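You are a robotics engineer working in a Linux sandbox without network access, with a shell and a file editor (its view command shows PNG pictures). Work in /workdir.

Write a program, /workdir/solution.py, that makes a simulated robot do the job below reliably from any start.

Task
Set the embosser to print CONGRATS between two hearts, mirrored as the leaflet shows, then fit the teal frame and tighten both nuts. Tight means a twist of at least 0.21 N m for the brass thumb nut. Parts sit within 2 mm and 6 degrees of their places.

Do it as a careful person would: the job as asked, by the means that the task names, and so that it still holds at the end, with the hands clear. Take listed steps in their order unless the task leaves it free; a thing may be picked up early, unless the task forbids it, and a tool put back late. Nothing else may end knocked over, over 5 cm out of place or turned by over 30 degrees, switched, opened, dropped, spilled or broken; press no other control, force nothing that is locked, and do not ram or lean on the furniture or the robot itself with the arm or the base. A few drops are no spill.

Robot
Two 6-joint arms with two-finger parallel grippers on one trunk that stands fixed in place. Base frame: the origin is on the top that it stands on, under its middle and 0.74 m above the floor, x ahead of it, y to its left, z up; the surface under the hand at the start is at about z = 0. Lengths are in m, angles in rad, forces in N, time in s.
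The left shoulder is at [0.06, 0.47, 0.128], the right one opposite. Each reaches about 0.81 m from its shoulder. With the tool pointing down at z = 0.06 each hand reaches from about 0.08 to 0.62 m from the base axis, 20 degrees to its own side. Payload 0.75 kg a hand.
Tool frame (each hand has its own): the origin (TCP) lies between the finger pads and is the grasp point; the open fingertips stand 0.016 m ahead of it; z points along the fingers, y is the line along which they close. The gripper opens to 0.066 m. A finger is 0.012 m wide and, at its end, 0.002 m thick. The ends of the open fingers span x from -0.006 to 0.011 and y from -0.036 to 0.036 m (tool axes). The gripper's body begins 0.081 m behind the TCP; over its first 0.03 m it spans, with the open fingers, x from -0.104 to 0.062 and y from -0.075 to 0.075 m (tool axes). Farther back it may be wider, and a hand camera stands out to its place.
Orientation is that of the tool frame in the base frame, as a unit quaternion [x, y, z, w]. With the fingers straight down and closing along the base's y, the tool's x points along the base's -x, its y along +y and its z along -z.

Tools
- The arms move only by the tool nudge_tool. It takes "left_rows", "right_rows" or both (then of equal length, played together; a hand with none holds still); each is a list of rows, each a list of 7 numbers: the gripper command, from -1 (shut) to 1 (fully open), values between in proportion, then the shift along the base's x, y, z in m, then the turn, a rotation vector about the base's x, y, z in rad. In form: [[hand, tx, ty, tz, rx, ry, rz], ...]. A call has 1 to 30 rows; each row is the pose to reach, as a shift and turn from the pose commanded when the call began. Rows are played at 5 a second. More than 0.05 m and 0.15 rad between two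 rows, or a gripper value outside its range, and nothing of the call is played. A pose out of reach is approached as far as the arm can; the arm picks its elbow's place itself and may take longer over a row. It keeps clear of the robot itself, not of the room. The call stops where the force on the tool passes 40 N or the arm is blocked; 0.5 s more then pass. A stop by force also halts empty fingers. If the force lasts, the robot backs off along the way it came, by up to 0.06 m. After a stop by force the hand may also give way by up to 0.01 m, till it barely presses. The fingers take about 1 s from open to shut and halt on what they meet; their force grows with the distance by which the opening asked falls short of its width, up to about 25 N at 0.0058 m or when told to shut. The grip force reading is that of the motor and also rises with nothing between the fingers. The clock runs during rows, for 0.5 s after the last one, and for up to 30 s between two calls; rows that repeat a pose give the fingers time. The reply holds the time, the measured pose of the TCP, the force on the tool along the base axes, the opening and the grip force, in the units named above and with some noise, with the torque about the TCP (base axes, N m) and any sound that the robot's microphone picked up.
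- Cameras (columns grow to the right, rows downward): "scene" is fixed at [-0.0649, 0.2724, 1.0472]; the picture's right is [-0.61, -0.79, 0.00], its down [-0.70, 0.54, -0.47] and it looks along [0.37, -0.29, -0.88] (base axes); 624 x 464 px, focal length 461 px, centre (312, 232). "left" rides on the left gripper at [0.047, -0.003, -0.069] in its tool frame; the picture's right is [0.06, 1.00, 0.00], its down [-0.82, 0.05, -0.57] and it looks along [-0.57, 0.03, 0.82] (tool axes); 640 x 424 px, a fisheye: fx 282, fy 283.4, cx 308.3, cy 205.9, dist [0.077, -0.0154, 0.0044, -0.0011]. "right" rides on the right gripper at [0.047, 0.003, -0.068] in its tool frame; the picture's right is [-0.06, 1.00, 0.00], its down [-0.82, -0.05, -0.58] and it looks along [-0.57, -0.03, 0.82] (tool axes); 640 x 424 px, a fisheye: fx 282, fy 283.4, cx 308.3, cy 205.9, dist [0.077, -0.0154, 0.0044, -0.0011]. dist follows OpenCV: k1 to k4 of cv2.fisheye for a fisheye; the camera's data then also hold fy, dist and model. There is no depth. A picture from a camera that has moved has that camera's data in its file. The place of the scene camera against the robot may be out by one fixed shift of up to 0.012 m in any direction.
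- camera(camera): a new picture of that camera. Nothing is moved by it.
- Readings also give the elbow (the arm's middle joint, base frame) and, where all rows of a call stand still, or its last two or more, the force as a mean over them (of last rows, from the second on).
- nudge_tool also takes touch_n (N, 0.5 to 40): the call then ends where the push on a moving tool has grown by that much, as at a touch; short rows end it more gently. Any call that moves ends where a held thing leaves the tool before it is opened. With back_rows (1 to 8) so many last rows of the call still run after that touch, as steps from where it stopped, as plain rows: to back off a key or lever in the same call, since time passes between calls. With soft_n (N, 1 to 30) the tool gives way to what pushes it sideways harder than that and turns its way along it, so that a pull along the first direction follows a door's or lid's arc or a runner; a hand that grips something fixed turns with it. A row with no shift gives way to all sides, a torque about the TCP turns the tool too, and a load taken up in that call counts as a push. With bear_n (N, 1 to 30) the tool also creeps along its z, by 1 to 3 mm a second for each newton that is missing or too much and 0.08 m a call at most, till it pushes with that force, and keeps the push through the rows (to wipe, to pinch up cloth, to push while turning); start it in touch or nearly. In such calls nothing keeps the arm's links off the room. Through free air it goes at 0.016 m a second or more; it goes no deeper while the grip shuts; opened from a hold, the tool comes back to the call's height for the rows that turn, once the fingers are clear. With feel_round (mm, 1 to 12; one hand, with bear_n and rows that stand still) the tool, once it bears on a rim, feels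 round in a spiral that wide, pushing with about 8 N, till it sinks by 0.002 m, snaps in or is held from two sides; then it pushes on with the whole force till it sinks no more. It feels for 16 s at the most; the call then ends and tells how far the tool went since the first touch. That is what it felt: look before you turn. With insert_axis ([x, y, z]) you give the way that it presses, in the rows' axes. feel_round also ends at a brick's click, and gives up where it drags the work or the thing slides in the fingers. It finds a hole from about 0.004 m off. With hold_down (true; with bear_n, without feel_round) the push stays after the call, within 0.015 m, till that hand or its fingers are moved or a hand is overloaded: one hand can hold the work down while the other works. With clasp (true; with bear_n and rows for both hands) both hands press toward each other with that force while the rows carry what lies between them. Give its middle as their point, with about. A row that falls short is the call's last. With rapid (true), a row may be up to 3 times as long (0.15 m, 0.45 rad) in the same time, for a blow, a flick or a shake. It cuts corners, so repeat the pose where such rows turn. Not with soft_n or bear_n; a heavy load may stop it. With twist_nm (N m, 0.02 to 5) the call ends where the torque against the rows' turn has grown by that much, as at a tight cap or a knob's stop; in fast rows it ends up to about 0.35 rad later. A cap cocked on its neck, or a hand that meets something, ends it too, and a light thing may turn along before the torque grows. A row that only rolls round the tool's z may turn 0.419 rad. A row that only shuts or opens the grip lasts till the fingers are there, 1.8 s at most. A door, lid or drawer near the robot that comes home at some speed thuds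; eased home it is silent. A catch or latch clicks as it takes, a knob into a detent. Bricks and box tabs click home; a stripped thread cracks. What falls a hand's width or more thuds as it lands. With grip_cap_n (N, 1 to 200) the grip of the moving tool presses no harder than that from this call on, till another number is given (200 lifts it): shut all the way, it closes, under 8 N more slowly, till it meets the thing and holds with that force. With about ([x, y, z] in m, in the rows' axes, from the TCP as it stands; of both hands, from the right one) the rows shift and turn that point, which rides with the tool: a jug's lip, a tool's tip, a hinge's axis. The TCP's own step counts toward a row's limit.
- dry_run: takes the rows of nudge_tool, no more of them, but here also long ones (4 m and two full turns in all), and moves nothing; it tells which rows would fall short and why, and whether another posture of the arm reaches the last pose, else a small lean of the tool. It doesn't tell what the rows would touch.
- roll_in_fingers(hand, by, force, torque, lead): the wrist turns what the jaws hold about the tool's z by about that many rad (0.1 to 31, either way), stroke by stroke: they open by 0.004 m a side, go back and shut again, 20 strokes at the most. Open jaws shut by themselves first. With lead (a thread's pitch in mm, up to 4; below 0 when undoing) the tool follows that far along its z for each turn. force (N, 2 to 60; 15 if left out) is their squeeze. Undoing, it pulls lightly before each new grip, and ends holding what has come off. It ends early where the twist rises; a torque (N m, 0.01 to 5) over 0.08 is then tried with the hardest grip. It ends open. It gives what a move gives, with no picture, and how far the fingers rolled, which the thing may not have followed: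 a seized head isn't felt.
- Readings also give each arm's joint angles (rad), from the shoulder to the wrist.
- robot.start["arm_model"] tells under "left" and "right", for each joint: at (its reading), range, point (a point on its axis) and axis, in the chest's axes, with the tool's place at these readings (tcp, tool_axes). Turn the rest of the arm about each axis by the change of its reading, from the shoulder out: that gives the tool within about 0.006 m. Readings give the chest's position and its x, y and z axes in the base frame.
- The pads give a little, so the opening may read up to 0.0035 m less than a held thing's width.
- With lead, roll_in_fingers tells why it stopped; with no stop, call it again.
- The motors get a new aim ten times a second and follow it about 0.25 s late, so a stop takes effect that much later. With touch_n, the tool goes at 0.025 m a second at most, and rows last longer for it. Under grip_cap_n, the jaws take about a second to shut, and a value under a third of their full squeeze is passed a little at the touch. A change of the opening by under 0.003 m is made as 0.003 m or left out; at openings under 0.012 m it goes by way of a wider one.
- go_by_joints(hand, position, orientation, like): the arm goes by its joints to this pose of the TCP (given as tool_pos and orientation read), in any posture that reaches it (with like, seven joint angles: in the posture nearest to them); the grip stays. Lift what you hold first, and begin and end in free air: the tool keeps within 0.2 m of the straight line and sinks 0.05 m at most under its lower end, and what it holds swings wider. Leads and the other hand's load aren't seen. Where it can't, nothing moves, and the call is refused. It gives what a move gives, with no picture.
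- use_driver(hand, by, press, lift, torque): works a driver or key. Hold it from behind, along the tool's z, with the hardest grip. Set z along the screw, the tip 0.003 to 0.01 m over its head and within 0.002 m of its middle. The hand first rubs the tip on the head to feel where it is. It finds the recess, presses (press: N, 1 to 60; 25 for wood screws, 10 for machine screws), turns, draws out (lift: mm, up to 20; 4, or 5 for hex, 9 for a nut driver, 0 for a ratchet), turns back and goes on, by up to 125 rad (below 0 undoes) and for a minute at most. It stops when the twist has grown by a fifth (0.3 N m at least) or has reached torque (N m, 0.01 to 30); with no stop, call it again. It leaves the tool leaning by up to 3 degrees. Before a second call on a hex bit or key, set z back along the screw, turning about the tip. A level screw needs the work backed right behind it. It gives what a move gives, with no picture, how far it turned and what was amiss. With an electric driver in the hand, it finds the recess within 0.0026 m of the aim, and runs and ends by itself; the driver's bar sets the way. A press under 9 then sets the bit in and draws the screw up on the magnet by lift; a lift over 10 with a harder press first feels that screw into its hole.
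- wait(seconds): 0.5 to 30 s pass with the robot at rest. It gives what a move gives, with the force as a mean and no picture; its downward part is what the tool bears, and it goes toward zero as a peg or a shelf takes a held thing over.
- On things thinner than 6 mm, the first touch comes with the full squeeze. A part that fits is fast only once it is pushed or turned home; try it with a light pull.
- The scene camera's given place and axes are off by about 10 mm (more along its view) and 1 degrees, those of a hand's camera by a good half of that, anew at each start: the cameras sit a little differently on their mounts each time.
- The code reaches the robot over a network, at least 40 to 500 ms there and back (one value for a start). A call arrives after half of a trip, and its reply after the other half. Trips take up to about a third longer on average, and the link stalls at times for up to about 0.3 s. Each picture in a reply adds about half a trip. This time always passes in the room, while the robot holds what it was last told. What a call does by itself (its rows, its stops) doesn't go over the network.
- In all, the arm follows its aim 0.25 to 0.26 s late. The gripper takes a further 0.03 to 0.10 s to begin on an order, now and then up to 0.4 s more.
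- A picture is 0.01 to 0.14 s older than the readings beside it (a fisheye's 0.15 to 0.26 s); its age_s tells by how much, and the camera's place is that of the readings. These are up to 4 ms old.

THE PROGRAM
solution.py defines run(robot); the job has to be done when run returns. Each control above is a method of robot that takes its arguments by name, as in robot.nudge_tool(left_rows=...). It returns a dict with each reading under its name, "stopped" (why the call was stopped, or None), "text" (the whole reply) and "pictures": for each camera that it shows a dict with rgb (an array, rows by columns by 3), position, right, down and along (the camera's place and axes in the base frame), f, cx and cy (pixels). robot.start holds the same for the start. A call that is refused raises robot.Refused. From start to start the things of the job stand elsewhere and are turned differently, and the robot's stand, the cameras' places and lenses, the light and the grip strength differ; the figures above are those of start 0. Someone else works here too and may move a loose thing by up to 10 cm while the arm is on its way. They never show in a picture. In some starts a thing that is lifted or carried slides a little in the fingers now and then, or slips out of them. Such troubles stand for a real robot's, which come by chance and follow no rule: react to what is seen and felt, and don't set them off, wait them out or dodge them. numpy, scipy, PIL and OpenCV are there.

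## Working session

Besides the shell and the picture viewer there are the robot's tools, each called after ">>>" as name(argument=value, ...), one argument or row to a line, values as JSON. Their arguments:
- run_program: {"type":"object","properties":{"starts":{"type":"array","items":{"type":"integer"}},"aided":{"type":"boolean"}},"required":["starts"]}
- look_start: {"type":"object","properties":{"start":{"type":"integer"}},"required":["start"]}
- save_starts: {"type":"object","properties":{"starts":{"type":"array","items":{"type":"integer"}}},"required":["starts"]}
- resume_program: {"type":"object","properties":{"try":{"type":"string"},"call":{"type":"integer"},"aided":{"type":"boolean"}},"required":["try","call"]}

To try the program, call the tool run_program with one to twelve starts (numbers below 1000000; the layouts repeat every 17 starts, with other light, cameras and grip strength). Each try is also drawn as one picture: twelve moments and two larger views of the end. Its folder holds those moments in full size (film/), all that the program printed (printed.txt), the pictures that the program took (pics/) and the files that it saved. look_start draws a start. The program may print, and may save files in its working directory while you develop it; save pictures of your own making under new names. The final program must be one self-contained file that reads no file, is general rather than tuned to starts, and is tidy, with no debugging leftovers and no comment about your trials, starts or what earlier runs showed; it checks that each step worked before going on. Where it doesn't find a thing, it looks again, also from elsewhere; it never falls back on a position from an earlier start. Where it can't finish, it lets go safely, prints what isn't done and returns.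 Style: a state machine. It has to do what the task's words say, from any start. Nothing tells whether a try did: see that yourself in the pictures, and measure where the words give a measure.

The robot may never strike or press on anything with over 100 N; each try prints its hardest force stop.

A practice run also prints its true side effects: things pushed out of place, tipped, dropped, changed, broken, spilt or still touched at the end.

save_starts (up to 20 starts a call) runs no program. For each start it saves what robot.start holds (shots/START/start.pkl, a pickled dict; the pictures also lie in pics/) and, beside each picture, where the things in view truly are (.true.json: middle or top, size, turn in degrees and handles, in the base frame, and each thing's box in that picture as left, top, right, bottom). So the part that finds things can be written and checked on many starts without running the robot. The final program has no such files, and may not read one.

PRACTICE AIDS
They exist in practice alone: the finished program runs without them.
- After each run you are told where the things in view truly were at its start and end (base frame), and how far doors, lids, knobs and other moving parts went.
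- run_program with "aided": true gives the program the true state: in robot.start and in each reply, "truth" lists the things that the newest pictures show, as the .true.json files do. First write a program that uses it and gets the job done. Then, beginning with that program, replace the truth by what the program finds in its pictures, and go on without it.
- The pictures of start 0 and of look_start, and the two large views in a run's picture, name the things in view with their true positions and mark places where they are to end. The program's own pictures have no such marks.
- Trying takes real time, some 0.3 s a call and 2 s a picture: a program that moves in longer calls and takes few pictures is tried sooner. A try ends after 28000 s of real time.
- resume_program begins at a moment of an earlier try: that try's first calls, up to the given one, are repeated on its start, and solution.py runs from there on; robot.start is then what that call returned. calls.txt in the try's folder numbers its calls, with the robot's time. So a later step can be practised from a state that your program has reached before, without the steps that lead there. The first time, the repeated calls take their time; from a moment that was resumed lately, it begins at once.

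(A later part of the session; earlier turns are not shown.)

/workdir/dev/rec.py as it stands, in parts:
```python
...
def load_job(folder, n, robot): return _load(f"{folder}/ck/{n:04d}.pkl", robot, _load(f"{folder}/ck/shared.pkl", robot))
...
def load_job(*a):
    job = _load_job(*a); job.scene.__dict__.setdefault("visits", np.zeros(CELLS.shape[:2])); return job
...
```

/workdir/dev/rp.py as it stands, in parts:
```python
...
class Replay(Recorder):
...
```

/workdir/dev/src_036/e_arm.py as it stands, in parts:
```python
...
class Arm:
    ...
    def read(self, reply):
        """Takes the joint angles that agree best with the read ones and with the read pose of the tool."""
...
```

```bash
cd /workdir; sed -n 235,420p runs/036_start101/trace.txt | cut -c1-190
```

```text
   opening 0.0177
274 t=654 choose tile 10 (heart) right
274 t=654 carry tile 10 (heart) right
   pic 277 right rail:112/117 frame:59/66 A:66/84 ♥:48/57 T:45/45 R:59/85 parts EPnn held [ 1.9 -0.1 -2.9  1.8  5.   2.1]
277 t=666 seat tile 10 (heart) right
   pic 279 right rail:96/104 frame:54/59 A:61/83 ♥:49/57 T:61/67 R:70/82 S:47/50 parts EPnn held [ 2.  -0.1 -3.1  2.2  5.4  0.9]
   turn 280 [ 3.1 -5.3 -2.6] got [-0.1  0.8 -0.  -0.  -1.5 -0.1] at [ 0.3  0.7 11.7  2.   0.7 -1.8]
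   turn 281 [ 3.5 -3.7 -2.8] got [-0.1 -0.5  0.3  3.9 -5.7  0. ] at [-1.1  1.  11.9  3.   7.6 -3. ]
   turn 282 [17.4] got [ 0.3 14.2  3.8 -0.2 -2.1 -0.2] at [ 0.5 -0.6  3.4 -7.1 -4.5 -2.4]
282 t=676 release tile 10 (heart) right
   turn 283 [6.7] got [-0.2  2.1  0.2  0.6 -5.4 -0.3] at [-0.2 -0.   2.2 -5.6 -1.8 -2.5]
285 t=682 verify tile 10 (heart) right
   pic 286 right rail:136/138 frame:76/93 A:74/84 ♥:93/96 T:73/83 R:66/87 S:88/89 parts EPnn
   done True [ 0.2  0.3 -0.2 -2.6 -2.4  6.7]
286 t=682 choose tile 10 (heart) right
286 t=682 check tile 10 (heart) right
   pic 288 right rail:141/146 frame:75/85 ♥:78/86 A:87/99 C:111/128 T:71/77 O:127/130 R:90/98 S:82/84 G:101/105 N:91/106 parts E[P][n]n
   pic 290 right rail:148/151 frame:49/53 A:98/112 C:68/79 ♥:84/93 T:91/101 O:87/90 R:95/111 S:118/136 G:94/99 N:84/94 parts EPn[n]
290 t=692 choose tile 10 (heart) right
   grip right [ 489.5 -168.8   -0.8] direct True cost 0.2 open 0.058 q [0.61, 0.7, 1.21, 0.07, 1.19, 2.11] cpu 0.1
290 t=692 approach the frame right
   pic 293 right rail:28/28 frame:85/85 A:83/99 T:47/58 R:103/115 G:79/91 parts EPnn
293 t=700 grasp the frame right
   opening 0.0432
296 t=709 choose the frame right
296 t=709 carry the frame right
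   pic 298 right rail:13/16 frame:77/93 ♥:36/54 A:103/109 C:69/73 T:43/47 O:76/87 R:103/104 G:89/95 N:76/91 parts EPnn held [-0.5  0.  -0.6  2.5 -1.  -1.6]
298 t=711 seat the frame right
   pic 300 right frame:80/95 ♥:37/47 A:97/103 C:60/66 T:37/41 O:56/64 R:79/85 G:69/71 N:68/77 parts EPnn held [-0.6  0.  -0.7  6.2 -2.1 -1.5]
   turn 301 [-2.3 -7.4  2.6] got [ 0.3 -0.5  1.9 -4.3 -5.1  2.6] at [ 0.5 -0.2 25.2  1.8  2.2  1.1]
   turn 302 [ 1.1 -4.7  0.7] got [-0.  -0.  -0.4 -0.8  0.6  0.1] at [ 0.6 -0.1 25.4  2.2  1.6  1.2]
   turn 303 [ 1.9 -4.9  0.5] got [ 0.1  0.5 -1.2  2.  -0.8 -0.3] at [-0.1  0.1 25.5  2.1  4.   0.8]
   turn 304 [16.5] got [-1.2 19.4 -0.9  0.1 -2.4 -2. ] at [  0.8  -0.3  16.9 -10.   -6.5   1.5]
   pic 305 right frame:84/95 ♥:33/43 A:82/94 C:49/58 T:35/36 O:48/64 R:73/76 G:67/67 N:51/69 parts EPnn held [-0.6  0.  -0.7 10.  -4.9 -1.6]
305 t=724 release the frame right
   turn 307 [2.1] got [-0.3  0.9  1.2 -0.2 -1.7 -0.2] at [ 0.5 -0.   0.1 -5.3  0.2 -1.6]
309 t=734 verify the frame right
   pic 310 right rail:91/94 frame:75/80 ♥:48/55 A:91/93 C:58/66 T:40/42 O:66/72 R:85/85 G:77/79 N:69/76 parts EPnn
   done True [ 0. -0. -0.  0.  0. -0.]
310 t=734 choose the frame right
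   grip right [ 457.  -432.8   -0. ] direct True cost 0.0 open 0.046 q [0.09, 0.33, 1.85, 0.07, 0.93, 2.26] cpu 5.7
310 t=734 approach the right nut right
   pic 313 right rail:10/10! frame:21/21! parts E[P][n]n
313 t=746 grasp the right nut right
   opening 0.0267
319 t=759 choose the right nut right
319 t=759 carry the right nut right
   STOP stopped in row 17 (right hand): the held thing left the tool; the commanded pose is now the measured
320 t=764 recover the right nut right
   pic 324 right rail:19/19! frame:11/16! parts E[P]n
324 t=769 choose the right nut right
324 t=769 search the right nut right
   pic 326 right rail:129/129 frame:59/64 ♥:71/83 C:77/81 O:86/86 R:82/86 G:75/77 N:78/86 parts EPn[n]
326 t=773 choose the right nut right
   grip right [ 489.7 -298.3   -0. ] direct True cost 0.1 open 0.046 q [0.38, 0.51, 1.55, 0.07, 1.06, 1.46] cpu 6.6
326 t=773 approach the right nut right
   pic 329 right rail:19/21 frame:29/42! parts EPnn
329 t=785 choose the right nut right
329 t=785 search the right nut right
   pic 331 right rail:53/53 ♥:9/11! C:11/12! O:19/20! G:40/44 N:30/30 parts E[P]n
331 t=790 choose the right nut right
331 t=790 search the right nut right
   pic 333 right rail:143/145 frame:73/85 ♥:63/69 A:74/79 C:89/97 T:66/66 O:95/103 R:86/91 S:71/72 G:86/88 N:98/102 parts E[P]n
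333 t=794 choose the right nut right
333 t=794 search the right nut right
   pic 335 right rail:72/75 frame:87/106 ♥:12/15! C:10/13! O:29/30 N:39/53 parts E[P]n[n]
335 t=798 choose the right nut right
   grip right [ 489.5 -297.4   -0. ] direct True cost 0.2 open 0.046 q [0.38, 0.51, 1.55, 0.07, 1.06, -0.63] cpu 7.8
335 t=798 approach the right nut right
   pic 338 right rail:18/22 frame:34/46 ♥:54/63 C:57/64 O:14/14! parts EPnn
338 t=812 choose the right nut right
338 t=812 search the right nut right
   pic 340 right rail:54/54 ♥:9/12! C:18/19! O:28/30 G:48/54 N:37/39 parts E[P]n
340 t=817 choose the right nut right
340 t=817 search the right nut right
   pic 342 right rail:135/136 frame:108/120 ♥:68/73 A:71/74 C:81/85 T:67/67 O:92/101 R:81/84 G:80/83 N:82/85 parts E[P]n
342 t=821 choose the right nut right
342 t=821 search the right nut right
   pic 344 right  parts EPn
344 t=826 choose the right nut right
344 t=826 search the right nut right
   pic 346 right rail:117/117 frame:43/51 ♥:61/65 C:69/72 O:80/80 parts E[P]n[n]
346 t=831 choose the right nut right
   grip right [ 489.5 -297.    -0. ] direct True cost 0.3 open 0.046 q [0.38, 0.51, 1.55, 0.07, 1.06, -1.67] cpu 8.8
346 t=831 approach the right nut right
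   pic 349 right rail:66/72 frame:99/128 ♥:17/17! parts E[P]nn
349 t=848 choose the right nut right
349 t=848 search the right nut right
   pic 351 right rail:52/52 ♥:11/11! C:14/14! O:27/28 G:45/49 N:32/33 parts E[P]n
351 t=855 choose the right nut right
351 t=855 search the right nut right
   pic 353 right rail:87/87 frame:33/34 ♥:66/70 A:70/73 C:71/76 T:63/64 O:92/96 R:76/81 G:76/80 N:79/84 parts E[P]n
353 t=858 choose the right nut right
353 t=858 search the right nut right
   pic 355 right rail:127/127 frame:46/54 ♥:62/66 C:71/73 O:81/81 N:71/80 parts E[P]n[n]
355 t=862 choose the right nut right
   grip right [ 489.3 -297.4   -0. ] direct True cost 0.3 open 0.046 q [0.38, 0.51, 1.55, 0.07, 1.05, 2.51] cpu 8.5
355 t=862 approach the right nut right
   pic 358 right rail:21/21 frame:22/34! ♥:38/39 C:65/78 O:72/78 N:50/55 parts E[P]nn
358 t=879 choose the right nut right
358 t=879 search the right nut right
   pic 360 right rail:52/52 frame:5/6! ♥:10/12! C:17/17! O:28/29 G:45/49 N:33/35 parts E[P]n
360 t=886 choose the right nut right
360 t=886 search the right nut right
   pic 362 right rail:89/89 frame:35/36 ♥:68/71 A:70/73 C:73/76 T:63/65 O:87/97 R:78/81 G:77/80 N:79/83 parts E[P]n
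362 t=889 choose the right nut right
362 t=889 search the right nut right
   pic 364 right  parts EPn
364 t=894 choose the right nut right
364 t=894 search the right nut right
   pic 366 right rail:145/146 frame:74/85 ♥:56/57 A:87/101 C:69/71 ♥:58/64 T:74/83 O:80/82 R:90/100 S:77/79 G:90/93 N:76/84 parts E[P][n]
366 t=899 choose the right nut right
366 t=899 search the right nut right
   pic 368 right rail:128/128 frame:46/54 ♥:63/67 C:70/73 O:81/81 N:72/82 parts E[P]n[n]
368 t=904 choose the right nut right
   grip right [ 489.4 -297.3   -0. ] direct True cost 0.5 open 0.046 q [0.38, 0.51, 1.55, 0.07, 1.05, -2.72] cpu 7.1
368 t=904 approach the right nut right
   pic 372 right rail:21/24 frame:40/55 ♥:50/63 parts EPnn
372 t=922 choose the right nut right
372 t=922 search the right nut right
   pic 375 right rail:52/52 frame:7/8! ♥:10/11! C:14/15! O:26/28 G:44/48 N:33/33 parts E[P]n
375 t=931 choose the right nut right
375 t=931 search the right nut right
   pic 377 right rail:82/82 frame:29/35! ♥:67/72 A:67/72 C:85/90 O:77/84 R:76/80 G:75/77 N:79/82 parts E[P]n
377 t=934 choose the right nut right
377 t=934 search the right nut right
   pic 379 right rail:67/70 frame:72/118 ♥:59/62 C:71/79 O:79/81 N:11/13! parts EPn[n]
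379 t=938 choose the right nut right
   grip right [ 490.6 -298.5   -0. ] direct True cost 1.7 open 0.046 q [0.41, 0.4, 1.74, -0.04, 0.78, 0.52] cpu 7.2
379 t=938 approach the right nut right
   pic 382 right  parts E[P]n[n]
382 t=951 grasp the right nut right
   opening 0.0267
385 t=959 choose the right nut right
385 t=959 carry the right nut right
   pic 387 right rail:108/129 frame:103/116 C:6/16! nut:42/43 parts [E][P]n held [-11.6  -0.1   2.   -8.4 802.   -2.3]
387 t=964 relay the right nut right
   pic 389 right rail:27/31 frame:52/65 ♥:36/43 nut:41/43 parts EP[n] held [ -9.1   0.8  -1.3  52.9 645.2  25.3]
393 t=983 choose the right nut right
   grip right [275.7 -34.3   0. ] direct True cost 0.0 open 0.046 q [1.11, 0.58, 1.42, 0.07, 1.11, -1.2] cpu 6.8
393 t=983 approach the right nut right
   pic 396 right frame:9/9! parts EPn[n]
396 t=994 grasp the right nut right
   opening 0.0267
400 t=1004 choose the right nut right
400 t=1004 carry the right nut right
   pic 402 right rail:120/137 frame:103/118 ♥:8/20! C:57/66 O:68/73 nut:50/58 parts E[P]n held [-1.  -0.1  0.3  3.3  5.  -0. ]
402 t=1009 seat the right nut right
   pic 404 right rail:111/125 frame:102/114 ♥:53/62 C:58/66 O:67/72 nut:48/58 parts E[P]n held [-0.9 -0.1  0.   4.2  5.3  0. ]
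   turn 405 [-1.4 -5.4  0.7] got [-0.1 -0.3  0.6  0.8  0.9 -0.2] at [-0.   0.9 15.4  0.9 -1.2  2.6]
   turn 406 [-2.  -7.1  1. ] got [ 0.7  0.3 -0.9 -3.2 -6.7  2.1] at [ 0.5 -0.9 15.4 -6.9 -1.8  2.8]
   turn 407 [20.5] got [-0.8 21.1  0.1  1.  -6.2 -0.2] at [ 0.2 -0.4  7.4  7.1  3.8  1.8]
   pic 408 right rail:104/125 frame:101/110 ♥:55/62 C:63/66 O:66/72 nut:52/58 parts E[P]n held [-0.8 -0.1 -0.   5.6  5.2  0. ]
408 t=1019 release the right nut right
   turn 409 [4.7] got [ 0.3  5.  -0.1  0.4 -0.9 -0. ] at [ 0.2 -0.1  5.9  9.6  5.4  2.2]
411 t=1026 verify the right nut right
   pic 412 right rail:136/147 frame:109/119 ♥:59/63 C:65/67 O:65/73 nut:55/61 parts E[P]n
   done True [-0.1 -0.   6.1 -0.4  0.4  0. ]
412 t=1026 choose the right nut right
412 t=1026 run_down the right nut right
   pic 415 right rail:132/147 frame:114/122 ♥:58/63 C:65/66 O:68/73 nut:54/65 parts E[P]n
   pic 420 right rail:96/123 frame:108/120 ♥:54/61 C:64/66 O:64/72 nut:62/69 parts E[P]n
   stroke 420 3.0 0.1 False [ 0.3 -0.2 20.6] h 5.67
   pic 425 right rail:109/133 frame:105/119 ♥:53/61 C:61/66 O:68/73 nut:60/68 parts E[P]n
   stroke 425 3.0 0.1 False [-0.4 -0.1 20.7] h 5.10
   pic 430 right rail:98/126 frame:111/124 ♥:53/62 C:60/65 O:64/71 nut:62/69 parts E[P]n
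   stroke 430 3.0 0.1 False [ 0.6  0.7 21.1] h 4.72
   pic 435 right rail:112/135 frame:108/118 ♥:56/61 C:61/66 O:67/73 nut:57/65 parts E[P]n
   stroke 435 3.0 0.1 False [ 0.2 -0.3 21.3] h 4.25
   pic 440 right rail:101/128 frame:117/127 ♥:51/62 C:60/64 O:64/71 nut:60/68 parts E[P]n
   stroke 440 3.0 0.1 False [-0.7  0.2 20.1] h 3.82
   pic 445 right rail:109/133 frame:106/119 ♥:55/61 C:63/66 O:67/72 nut:58/65 parts E[P]n
   stroke 445 3.0 0.1 False [-0.   0.1 20.1] h 3.34
   pic 450 right rail:103/127 frame:114/128 ♥:51/62 C:59/63 O:65/71 nut:62/68 parts E[P]n
   stroke 450 3.0 0.1 False [ 0.  -0.3 19.7] h 2.85
   pic 455 right rail:111/136 frame:107/125 ♥:53/62 C:60/65 O:65/71 nut:60/69 parts E[P]n
   stroke 455 3.0 0.1 False [-0.4 -0.8 20.4] h 2.36
   pic 460 right rail:100/126 frame:111/124 ♥:52/62 C:58/65 O:67/71 nut:62/69 parts E[P]n
   stroke 460 3.0 0.1 False [-0.4  0.5 20.4] h 1.94
   pic 464 right rail:102/126 frame:114/125 ♥:52/62 C:62/64 O:65/71 nut:61/68 parts E[P]n
   stroke 464 3.0 0.1 False [ 0.5  0.  19.4] h 1.43
   pic 468 right rail:93/127 frame:113/127 ♥:54/62 C:59/63 O:56/63 nut:60/67 parts E[P]n
   stroke 468 3.0 0.1 False [ 0.1 -0.3 19.1] h 0.91
   pic 473 right rail:108/126 frame:108/124 ♥:53/62 C:56/64 nut:61/69 parts E[P]n
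   stroke 473 2.2 0.1 False [ 0.8 -0.4 20.8] h 0.67
   pic 478 right rail:98/127 frame:116/127 ♥:55/62 C:56/63 O:55/63 nut:60/68 parts E[P]n
```

View /workdir/runs/036_start101/film.png

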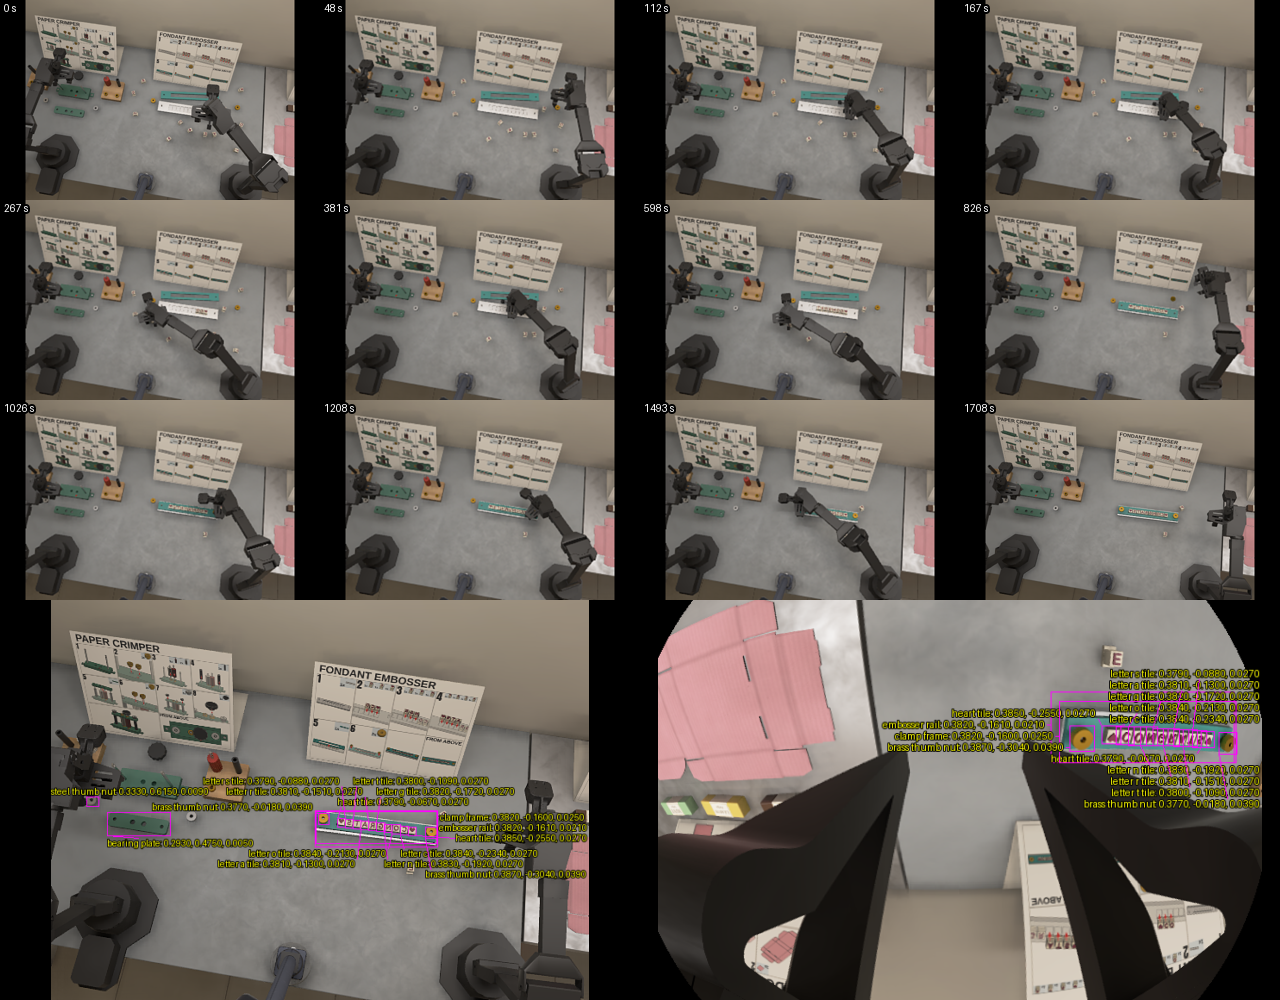

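```bash
cd /workdir; python3 dev/rp.py 036_start101 1 None 3 313 324 326 329 382 387 389 396 402 2>&1 | tail -5; grep -n "" runs/036_start101/calls.txt | sed -n 312,326p | cut -c1-200
```

```text
312:312 746.5 s nudge_tool
313:313 746.8 s camera
314:314 751.1 s nudge_tool
315:315 752.3 s nudge_tool
316:316 753.5 s nudge_tool
317:317 754.6 s nudge_tool
318:318 756.1 s nudge_tool
319:319 758.7 s nudge_tool
320:320 763.5 s nudge_tool
321:321 764.6 s nudge_tool
322:322 766.4 s nudge_tool
323:323 769.0 s nudge_tool
324:324 769.2 s camera
325:325 772.7 s nudge_tool
326:326 773.0 s camera
```

View /workdir/dev/a.png

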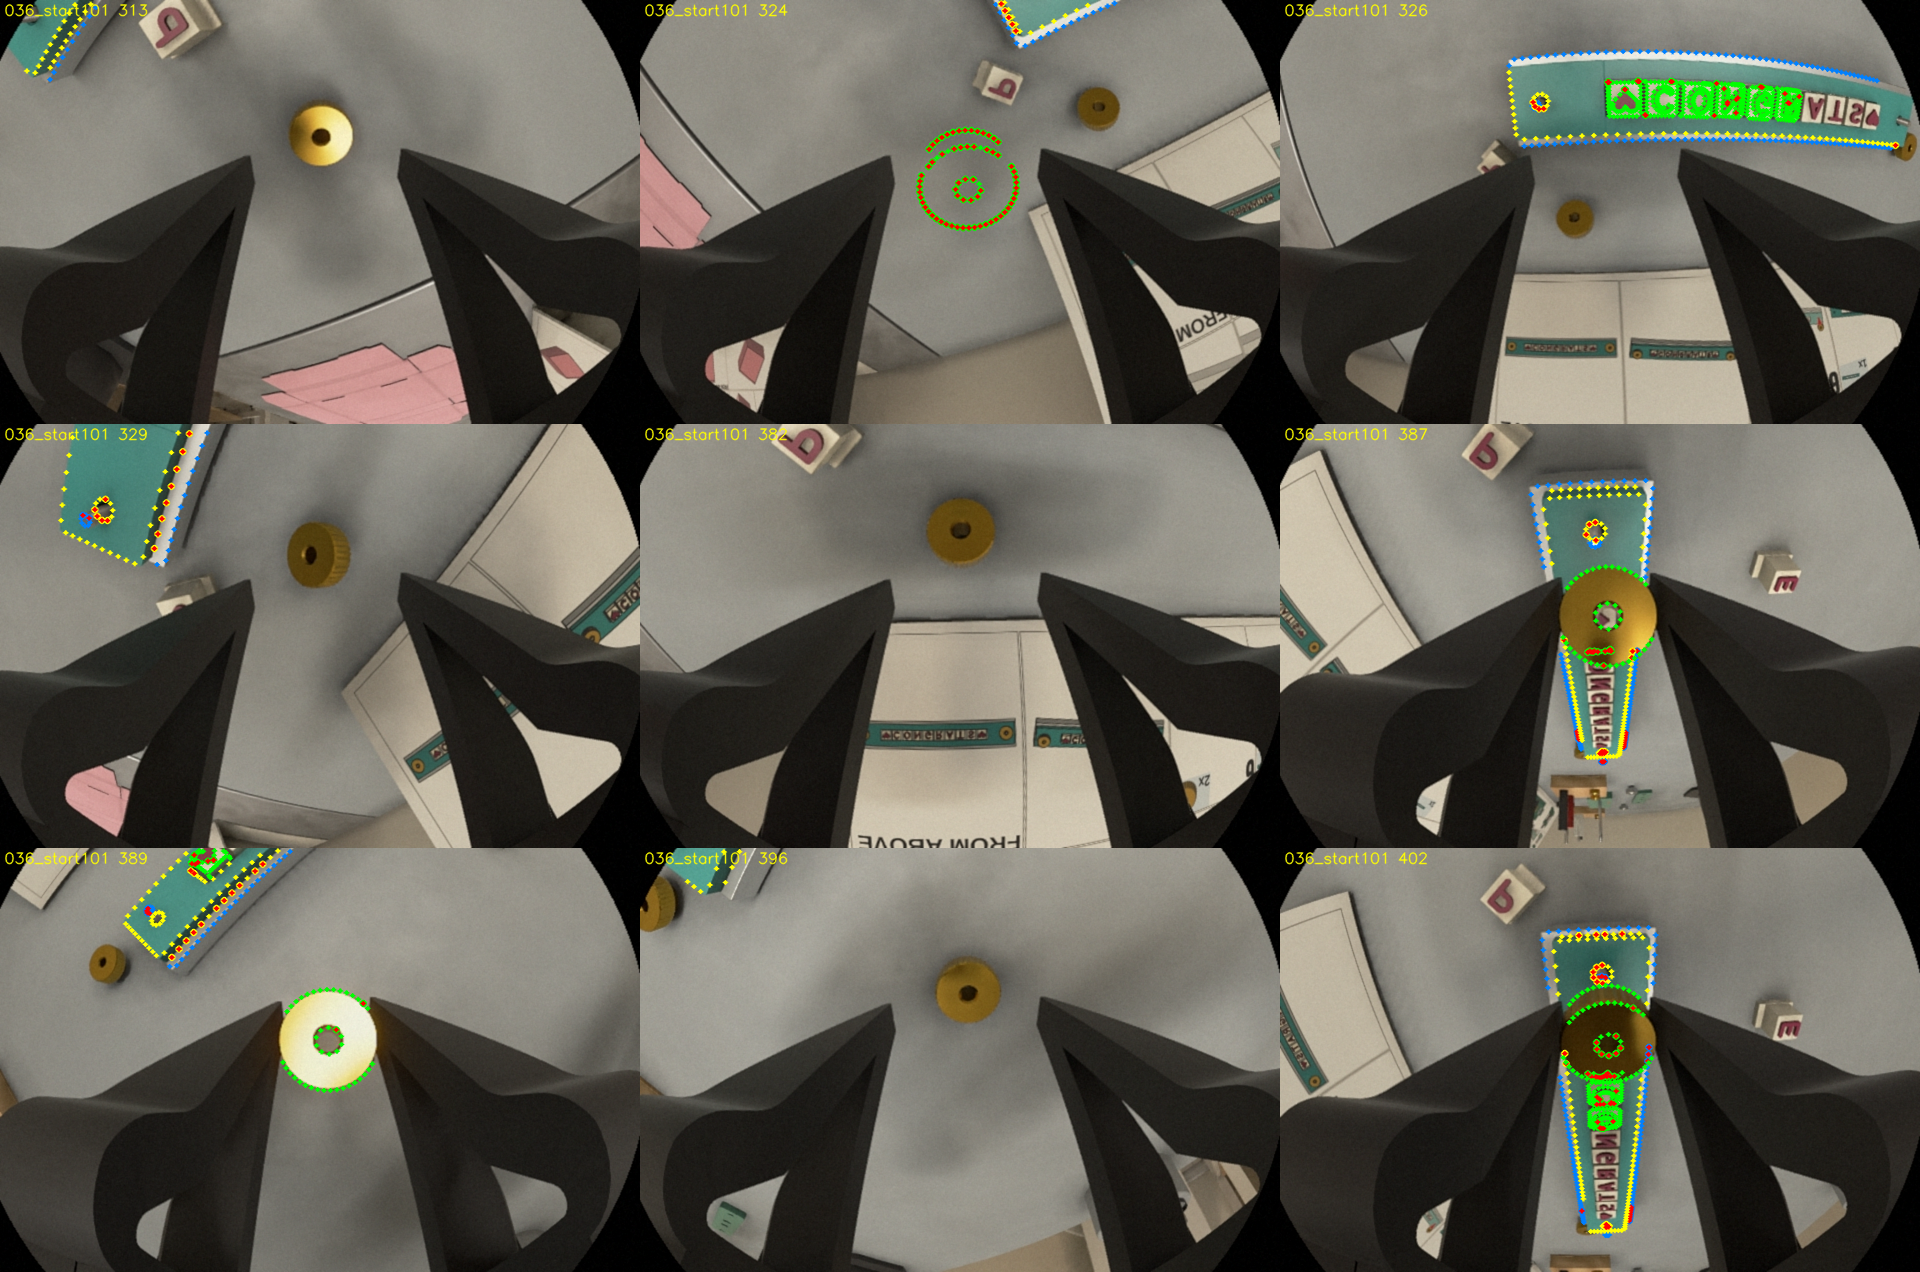

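```bash
cd /workdir; cat dev/rp.py | head -120; ls runs/036_start101/film runs/036_start101/ck | head -60
```

```text
import re
exec(open('/workdir/dev/lib.py').read()); exec(open('/workdir/dev/rec.py').read())
def read_log(run):
    f=open(f'/workdir/runs/{run}/log.pkl','rb'); out=[]
    while True:
        try: e=pickle.load(f)
        except Exception: return out
        if isinstance(e,list): return e
        out.append(e)
class Done(BaseException): pass
class Replay(Recorder):
    class Refused(Exception): pass
    def __init__(s, run, n=0, stop=10**9):
        s.log=read_log(run); s.start=s.log[0][2]; s.stop=stop; s.clock=0; s.now=[]
        m=re.findall(r'^RESUME *= *\(.*, *(\d+)\)',open(f'/workdir/runs/{run}/solution.py').read(),re.M); s.base=int(m[-1]) if m else 0; s.n=n
    def entry(s,n):
        name,k,r=s.log[n-s.base]; r=dict(r); r['pictures']={c:{**p,'rgb':cv2.imdecode(p['rgb'],1)} for c,p in r['pictures'].items()}; return name,k,r
    def __getattr__(s,name):
        def call(**k):
            s.n+=1
            if s.n>s.stop or s.n-s.base>=len(s.log): raise Done()
            nm,_,r=s.entry(s.n); assert nm==name,(s.n,nm,name); s.clock=r.get('clock',s.clock); s.now=r.get('truth',s.now); return r
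        return call
def job_at(run,n):
    """the job's state just before call n is answered (n is a picture), by feeding readings"""
    cks=sorted(int(f[:4]) for f in os.listdir(f'/workdir/runs/{run}/ck') if f[0] in '01'); k=max(c for c in cks if c<n)
    R=REP.get(run) or REP.setdefault(run,Replay(run)); R.n=k; job=load_job(f'/workdir/runs/{run}',k,R)
    for i in range(k+1,n):
        nm,kw,r=R.entry(i); R.n=i
        if nm=='camera': R.n=i-1; job.scene.observe(job.right if kw['camera']=='right' else job.left)
        else:
            for a in job.scene.arms: a.read(r) if a.side+'_rows' in kw or kw.get('hand')==a.side else None
    R.n=n-1
    return job,R,(job.right if R.entry(n)[1]['camera']=='right' else job.left)
REP={}
def show(run,n,sc=3,box=None,draw=True):
    job,R,arm=job_at(run,n); v=job.scene.observe(arm); im=big(R.entry(n)[2]['pictures'][arm.side]['rgb'],sc)
    if draw:
        for t,f in v.attempts.items(): drawfit(im,arm.lens,f,sc,{'rail':(255,128,0),'frame':(0,255,255)}.get(t.kind,(0,255,0)))
    if box: im=im[box[1]*sc:box[3]*sc,box[0]*sc:box[2]*sc].copy()
    return label(im,f'{run} {n}'),job,v
if __name__=='__main__':
    run=sys.argv[1]; sc=int(sys.argv[2]); box=eval(sys.argv[3]); cols=int(sys.argv[4])
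    sheet([show(run,abs(int(n)),sc,box,int(n)>0)[0] for n in sys.argv[5:]],cols,'/workdir/dev/a.png')
runs/036_start101/ck:
0000.pkl
0007.pkl
0036.pkl
0040.pkl
0044.pkl
0046.pkl
0053.pkl
0056.pkl
0057.pkl
0060.pkl
0064.pkl
0066.pkl
0071.pkl
0074.pkl
0075.pkl
0078.pkl
0082.pkl
0084.pkl
0089.pkl
0092.pkl
0093.pkl
0097.pkl
0103.pkl
0109.pkl
0113.pkl
0118.pkl
0120.pkl
0125.pkl
0128.pkl
0129.pkl
0133.pkl
0136.pkl
0143.pkl
0148.pkl
0154.pkl
0156.pkl
0162.pkl
0165.pkl
0166.pkl
0170.pkl
0173.pkl
0176.pkl
0180.pkl
0183.pkl
0184.pkl
0187.pkl
0190.pkl
0193.pkl
0196.pkl
0203.pkl
0206.pkl
0207.pkl
0210.pkl
0213.pkl
0217.pkl
0219.pkl
0228.pkl
0231.pkl
0232.pkl
```

```bash
cd /workdir; sed -n 420,520p runs/036_start101/trace.txt | cut -c1-150 | grep -v "^   pic 4[89]\|^   pic 5" | head -80
```

```text
   pic 478 right rail:98/127 frame:116/127 ♥:55/62 C:56/63 O:55/63 nut:60/68 parts E[P]n
   stroke 478 2.2 0.1 False [-0.6 -0.2 19.8] h 0.30
   stroke 482 2.2 0.1 True [ 0.4 -1.  19.1] h 0.21
482 t=1196 tighten the right nut right
   stroke 487 0.6 0.4 False [ 2.1 -0.1 19.6] h 0.15
   stroke 492 0.6 0.4 True [ 0.8 -0.3 19.7] h 0.15
   stroke 497 0.6 0.4 False [ 1.8 -0.8 20.3] h 0.16
   stroke 503 0.6 0.4 False [ 0.4 -0.5 19. ] h 0.10
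   stroke 508 0.6 0.4 True [ 2.5  0.1 20.2] h 0.10
   stroke 513 0.6 0.4 True [ 2.7  0.9 20.7] h 0.13
   stroke 518 0.6 0.4 True [ 1.7 -0.8 19.9] h 0.09
   stroke 523 0.6 0.28 True [ 1.7  0.  20. ] h 0.13
524 t=1304 choose the right nut right
   grip left [431.6  27.4   0.6] direct True cost 2.3 open 0.046 q [0.84, 0.74, 1.14, 0.04, 1.12, -0.21] cpu 5.4
524 t=1304 approach the left nut right
528 t=1322 grasp the left nut left
   opening 0.027
533 t=1333 choose the left nut left
533 t=1333 carry the left nut left
535 t=1335 seat the left nut left
   turn 538 [-4.3 -7.9  0.1] got [  0.    0.6   3.2   0.4 -13.   -0.1] at [-0.3 -1.2 14.5 -7.  -2.1 -1.7]
   turn 539 [-4.8  2.   0.5] got [-0.1  0.   0.9 -6.7  6.   0.4] at [-0.1  0.9 13.8  2.6 -2.8 -2. ]
   turn 540 [ 2.2 -4.9 -0.3] got [-0.3 -0.5  1.4 -0.5 -3.9 -0.1] at [ 0.4  0.7 13.8  0.7 -5.  -1.8]
   turn 541 [ 3.5 -2.3 -0.3] got [ 0.5 -0.9  5.5 -0.2 -8.3  0.2] at [ 0.6  0.1 12.9 -2.1 -7.6 -2. ]
   turn 542 [8.6] got [-0.4  2.8  3.2  0.8 -1.  -0.2] at [ 0.1  0.7 10.1  1.3 -3.8 -1.8]
   turn 544 [6.4] got [ 0.1  0.   6.9 -0.6 -8.1 -0. ] at [ 0.2  0.7  8.1  0.2 -4.2 -1.2]
545 t=1352 release the left nut left
   turn 546 [3.3] got [ 0.2  1.4 -0.6 -0.4 -0.1  0.1] at [ 0.2  0.4  7.4 -0.1 -3.  -0.6]
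548 t=1359 verify the left nut left
   done True [ 0.3  0.5  5.9 -2.5 -0.5  0. ]
549 t=1359 choose the left nut left
549 t=1359 run_down the left nut left
   stroke 559 3.0 0.1 False [-0.4 -0.3 20.3] h 5.23
   stroke 566 3.0 0.1 False [-0.7 -0.9 20.4] h 4.72
   stroke 573 3.0 0.1 False [-0.1 -0.4 18.5] h 4.08
   stroke 578 3.0 0.1 False [-0.8 -0.1 18.9] h 3.46
   stroke 582 3.0 0.1 False [-0.7  0.5 19.4] h 2.84
   stroke 588 3.0 0.1 False [ 0.1 -0.2 19.6] h 2.23
   stroke 594 3.0 0.1 False [-0.   0.6 21.6] h 1.67
   stroke 599 3.0 0.1 False [-0.8  0.5 20.3] h 1.10
   pic 603 right rail:11/11 frame:9/9! ♥:8/9! nut:61/68 parts EP
   stroke 603 2.2 0.1 False [ 0.4 -0.1 19.3] h 0.69
   pic 609 right rail:12/12 frame:10/13! ♥:6/6! nut:62/68 parts EP
   stroke 609 2.2 0.1 False [ 1.5 -0.7 19.1] h 0.29
   pic 614 right rail:13/13 frame:6/6! nut:61/69 parts EP
   stroke 614 2.2 0.1 False [ 0.5  0.7 19.7] h -0.05
   pic 618 right rail:14/14 frame:7/7! nut:62/69 parts EP
   stroke 618 2.2 0.1 False [-0.5  0.2 20.9] h -0.29
   pic 623 right rail:14/14 frame:7/7! nut:60/68 parts EP
   stroke 623 2.2 0.1 False [-0.7 -0.5 21.1] h -0.48
   pic 627 right rail:14/14 frame:7/7! nut:58/68 parts EP
   stroke 627 2.2 0.1 False [ 0.7  0.1 21. ] h -0.60
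   pic 631 right rail:14/14 frame:11/12! nut:59/70 parts EP
   stroke 631 2.2 0.1 True [ 0.6  0.7 20.6] h -0.84
631 t=1584 tighten the left nut right
   pic 637 right rail:15/15 nut:56/67 parts EP
   stroke 637 0.6 0.4 True [ 1.9 -0.7 20.1] h -0.95
   pic 642 right rail:14/14 frame:7/7! nut:59/68 parts EP
   stroke 642 0.6 0.4 True [ 1.7 -0.1 21.4] h -1.06
   pic 646 right rail:13/13 frame:10/11! nut:61/69 parts EP
   stroke 646 0.6 0.4 True [ 0.9  0.6 20.1] h -1.14
   pic 653 right rail:15/15 nut:52/64 parts EP
   stroke 653 0.6 0.4 False [ 1.5 -0.3 18.5] h -1.15
   pic 658 right rail:15/15 frame:7/7! nut:56/67 parts EP
   stroke 658 0.6 0.4 False [ 1.6  0.1 20.6] h -1.34
   pic 662 right rail:15/15 nut:59/68 parts EP
   stroke 662 0.6 0.4 True [ 1.8 -0.3 21.5] h -1.44
   pic 667 right rail:15/15 frame:7/7! nut:57/67 parts EP
   stroke 667 0.6 0.4 False [ 2.4  0.2 19.4] h -1.56
   pic 673 right rail:15/15 frame:7/7! nut:55/67 parts EP
   stroke 673 0.6 0.28 True [ 0.1 -0.2 20.5] h -1.69
674 t=1687 choose the left nut right
674 t=1687 check the left nut right
   pic 677 right rail:114/115 frame:80/81 ♥:65/69 A:71/76 C:92/96 T:65/65 O:109/109 R:83/86 S:70/72 G:84/84 N:81/86 nut:69/72 parts EP
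   pic 679 right rail:123/125 frame:83/88 A:79/85 C:69/72 ♥:63/67 T:85/87 O:75/78 R:81/84 S:100/103 G:84/84 N:77/83 nut:66/72 parts EP
679 t=1701 finish the left nut right
```

```bash
cd /workdir; cat dev/rec.py | sed -n 1,140p | grep -n "parts\|def " | cut -c1-220; cat > /tmp/p.py <<'E'
exec(open('/workdir/dev/rp.py').read().split("if __name__")[0])
run='036_start101'; R=Replay(run)
for f in sorted(os.listdir(f'/workdir/runs/{run}/ck')):
    k=int(f[:4])
    if k<280 and k>50: continue
    R.n=k; job=load_job(f'/workdir/runs/{run}',k,R)
    out=[]
    for t in job.scene.things if hasattr(job.scene,'things') else job.scene.parts:
        if getattr(t,'sign',None) in ('P','E') or getattr(t,'glyph',None) in ('P','E'): out.append(t)
    if k==7: print(vars(job.scene).keys()); print([ (t.kind, vars(t).keys()) for t in (job.scene.things if hasattr(job.scene,'things') else job.scene.parts)][:3])
E
python3 /tmp/p.py
```

```text
6:    def __init__(s, robot):
8:    def __getattr__(s, name):
10:        def call(**k):
18:    def note(s, *e): pickle.dump(e, s.file); s.file.flush()
19:    def save(s): s.file.close()
21:    def persistent_id(s, o):
27:    def persistent_load(s, p):
29:def _shared(job): return [job.scene.glyphs, job.scene.templates, job.right.lens, job.left.lens] + [g.outline for g in job.scene.glyphs.values()]
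30:def _dump(o, name, shared=()):
32:def _load(name, robot, shared=()):
34:def load_job(folder, n, robot): return _load(f"{folder}/ck/{n:04d}.pkl", robot, _load(f"{folder}/ck/shared.pkl", robot))
36:def say(*a): print(*a, file=LOG, flush=True)
37:def instrument(robot):
39:    def observe(s, arm):
42:        say(f"   pic {robot.n}", arm.side, " ".join(f"{t.kind}:{f.count}/{len(f.error)}" + ("" if t in v.seen else "!") for t, f in v.attempts.items() if f), "parts", "".join(p.kind[0] if p not in v.seen else "[" + p.
47:    def turn_joints(s, step, joints):
52:    def stroke(s, turn, pace, squeeze, twist):
61:        def wrapped(s, f=getattr(Job, name), name=name):
71:def run(robot):
84:def load_job(*a):
87:def load_job(*a):Traceback (most recent call last):
  File "/tmp/p.py", line 8, in <module>
    for t in job.scene.things if hasattr(job.scene,'things') else job.scene.parts:
             ^^^^^^^^^^^^^^^^^^^^^^^^^^^^^^^^^^^^^^^^^^^^^^^^^^^^^^^^^^^^^^^^^^^^
TypeError: 'method' object is not iterable
```

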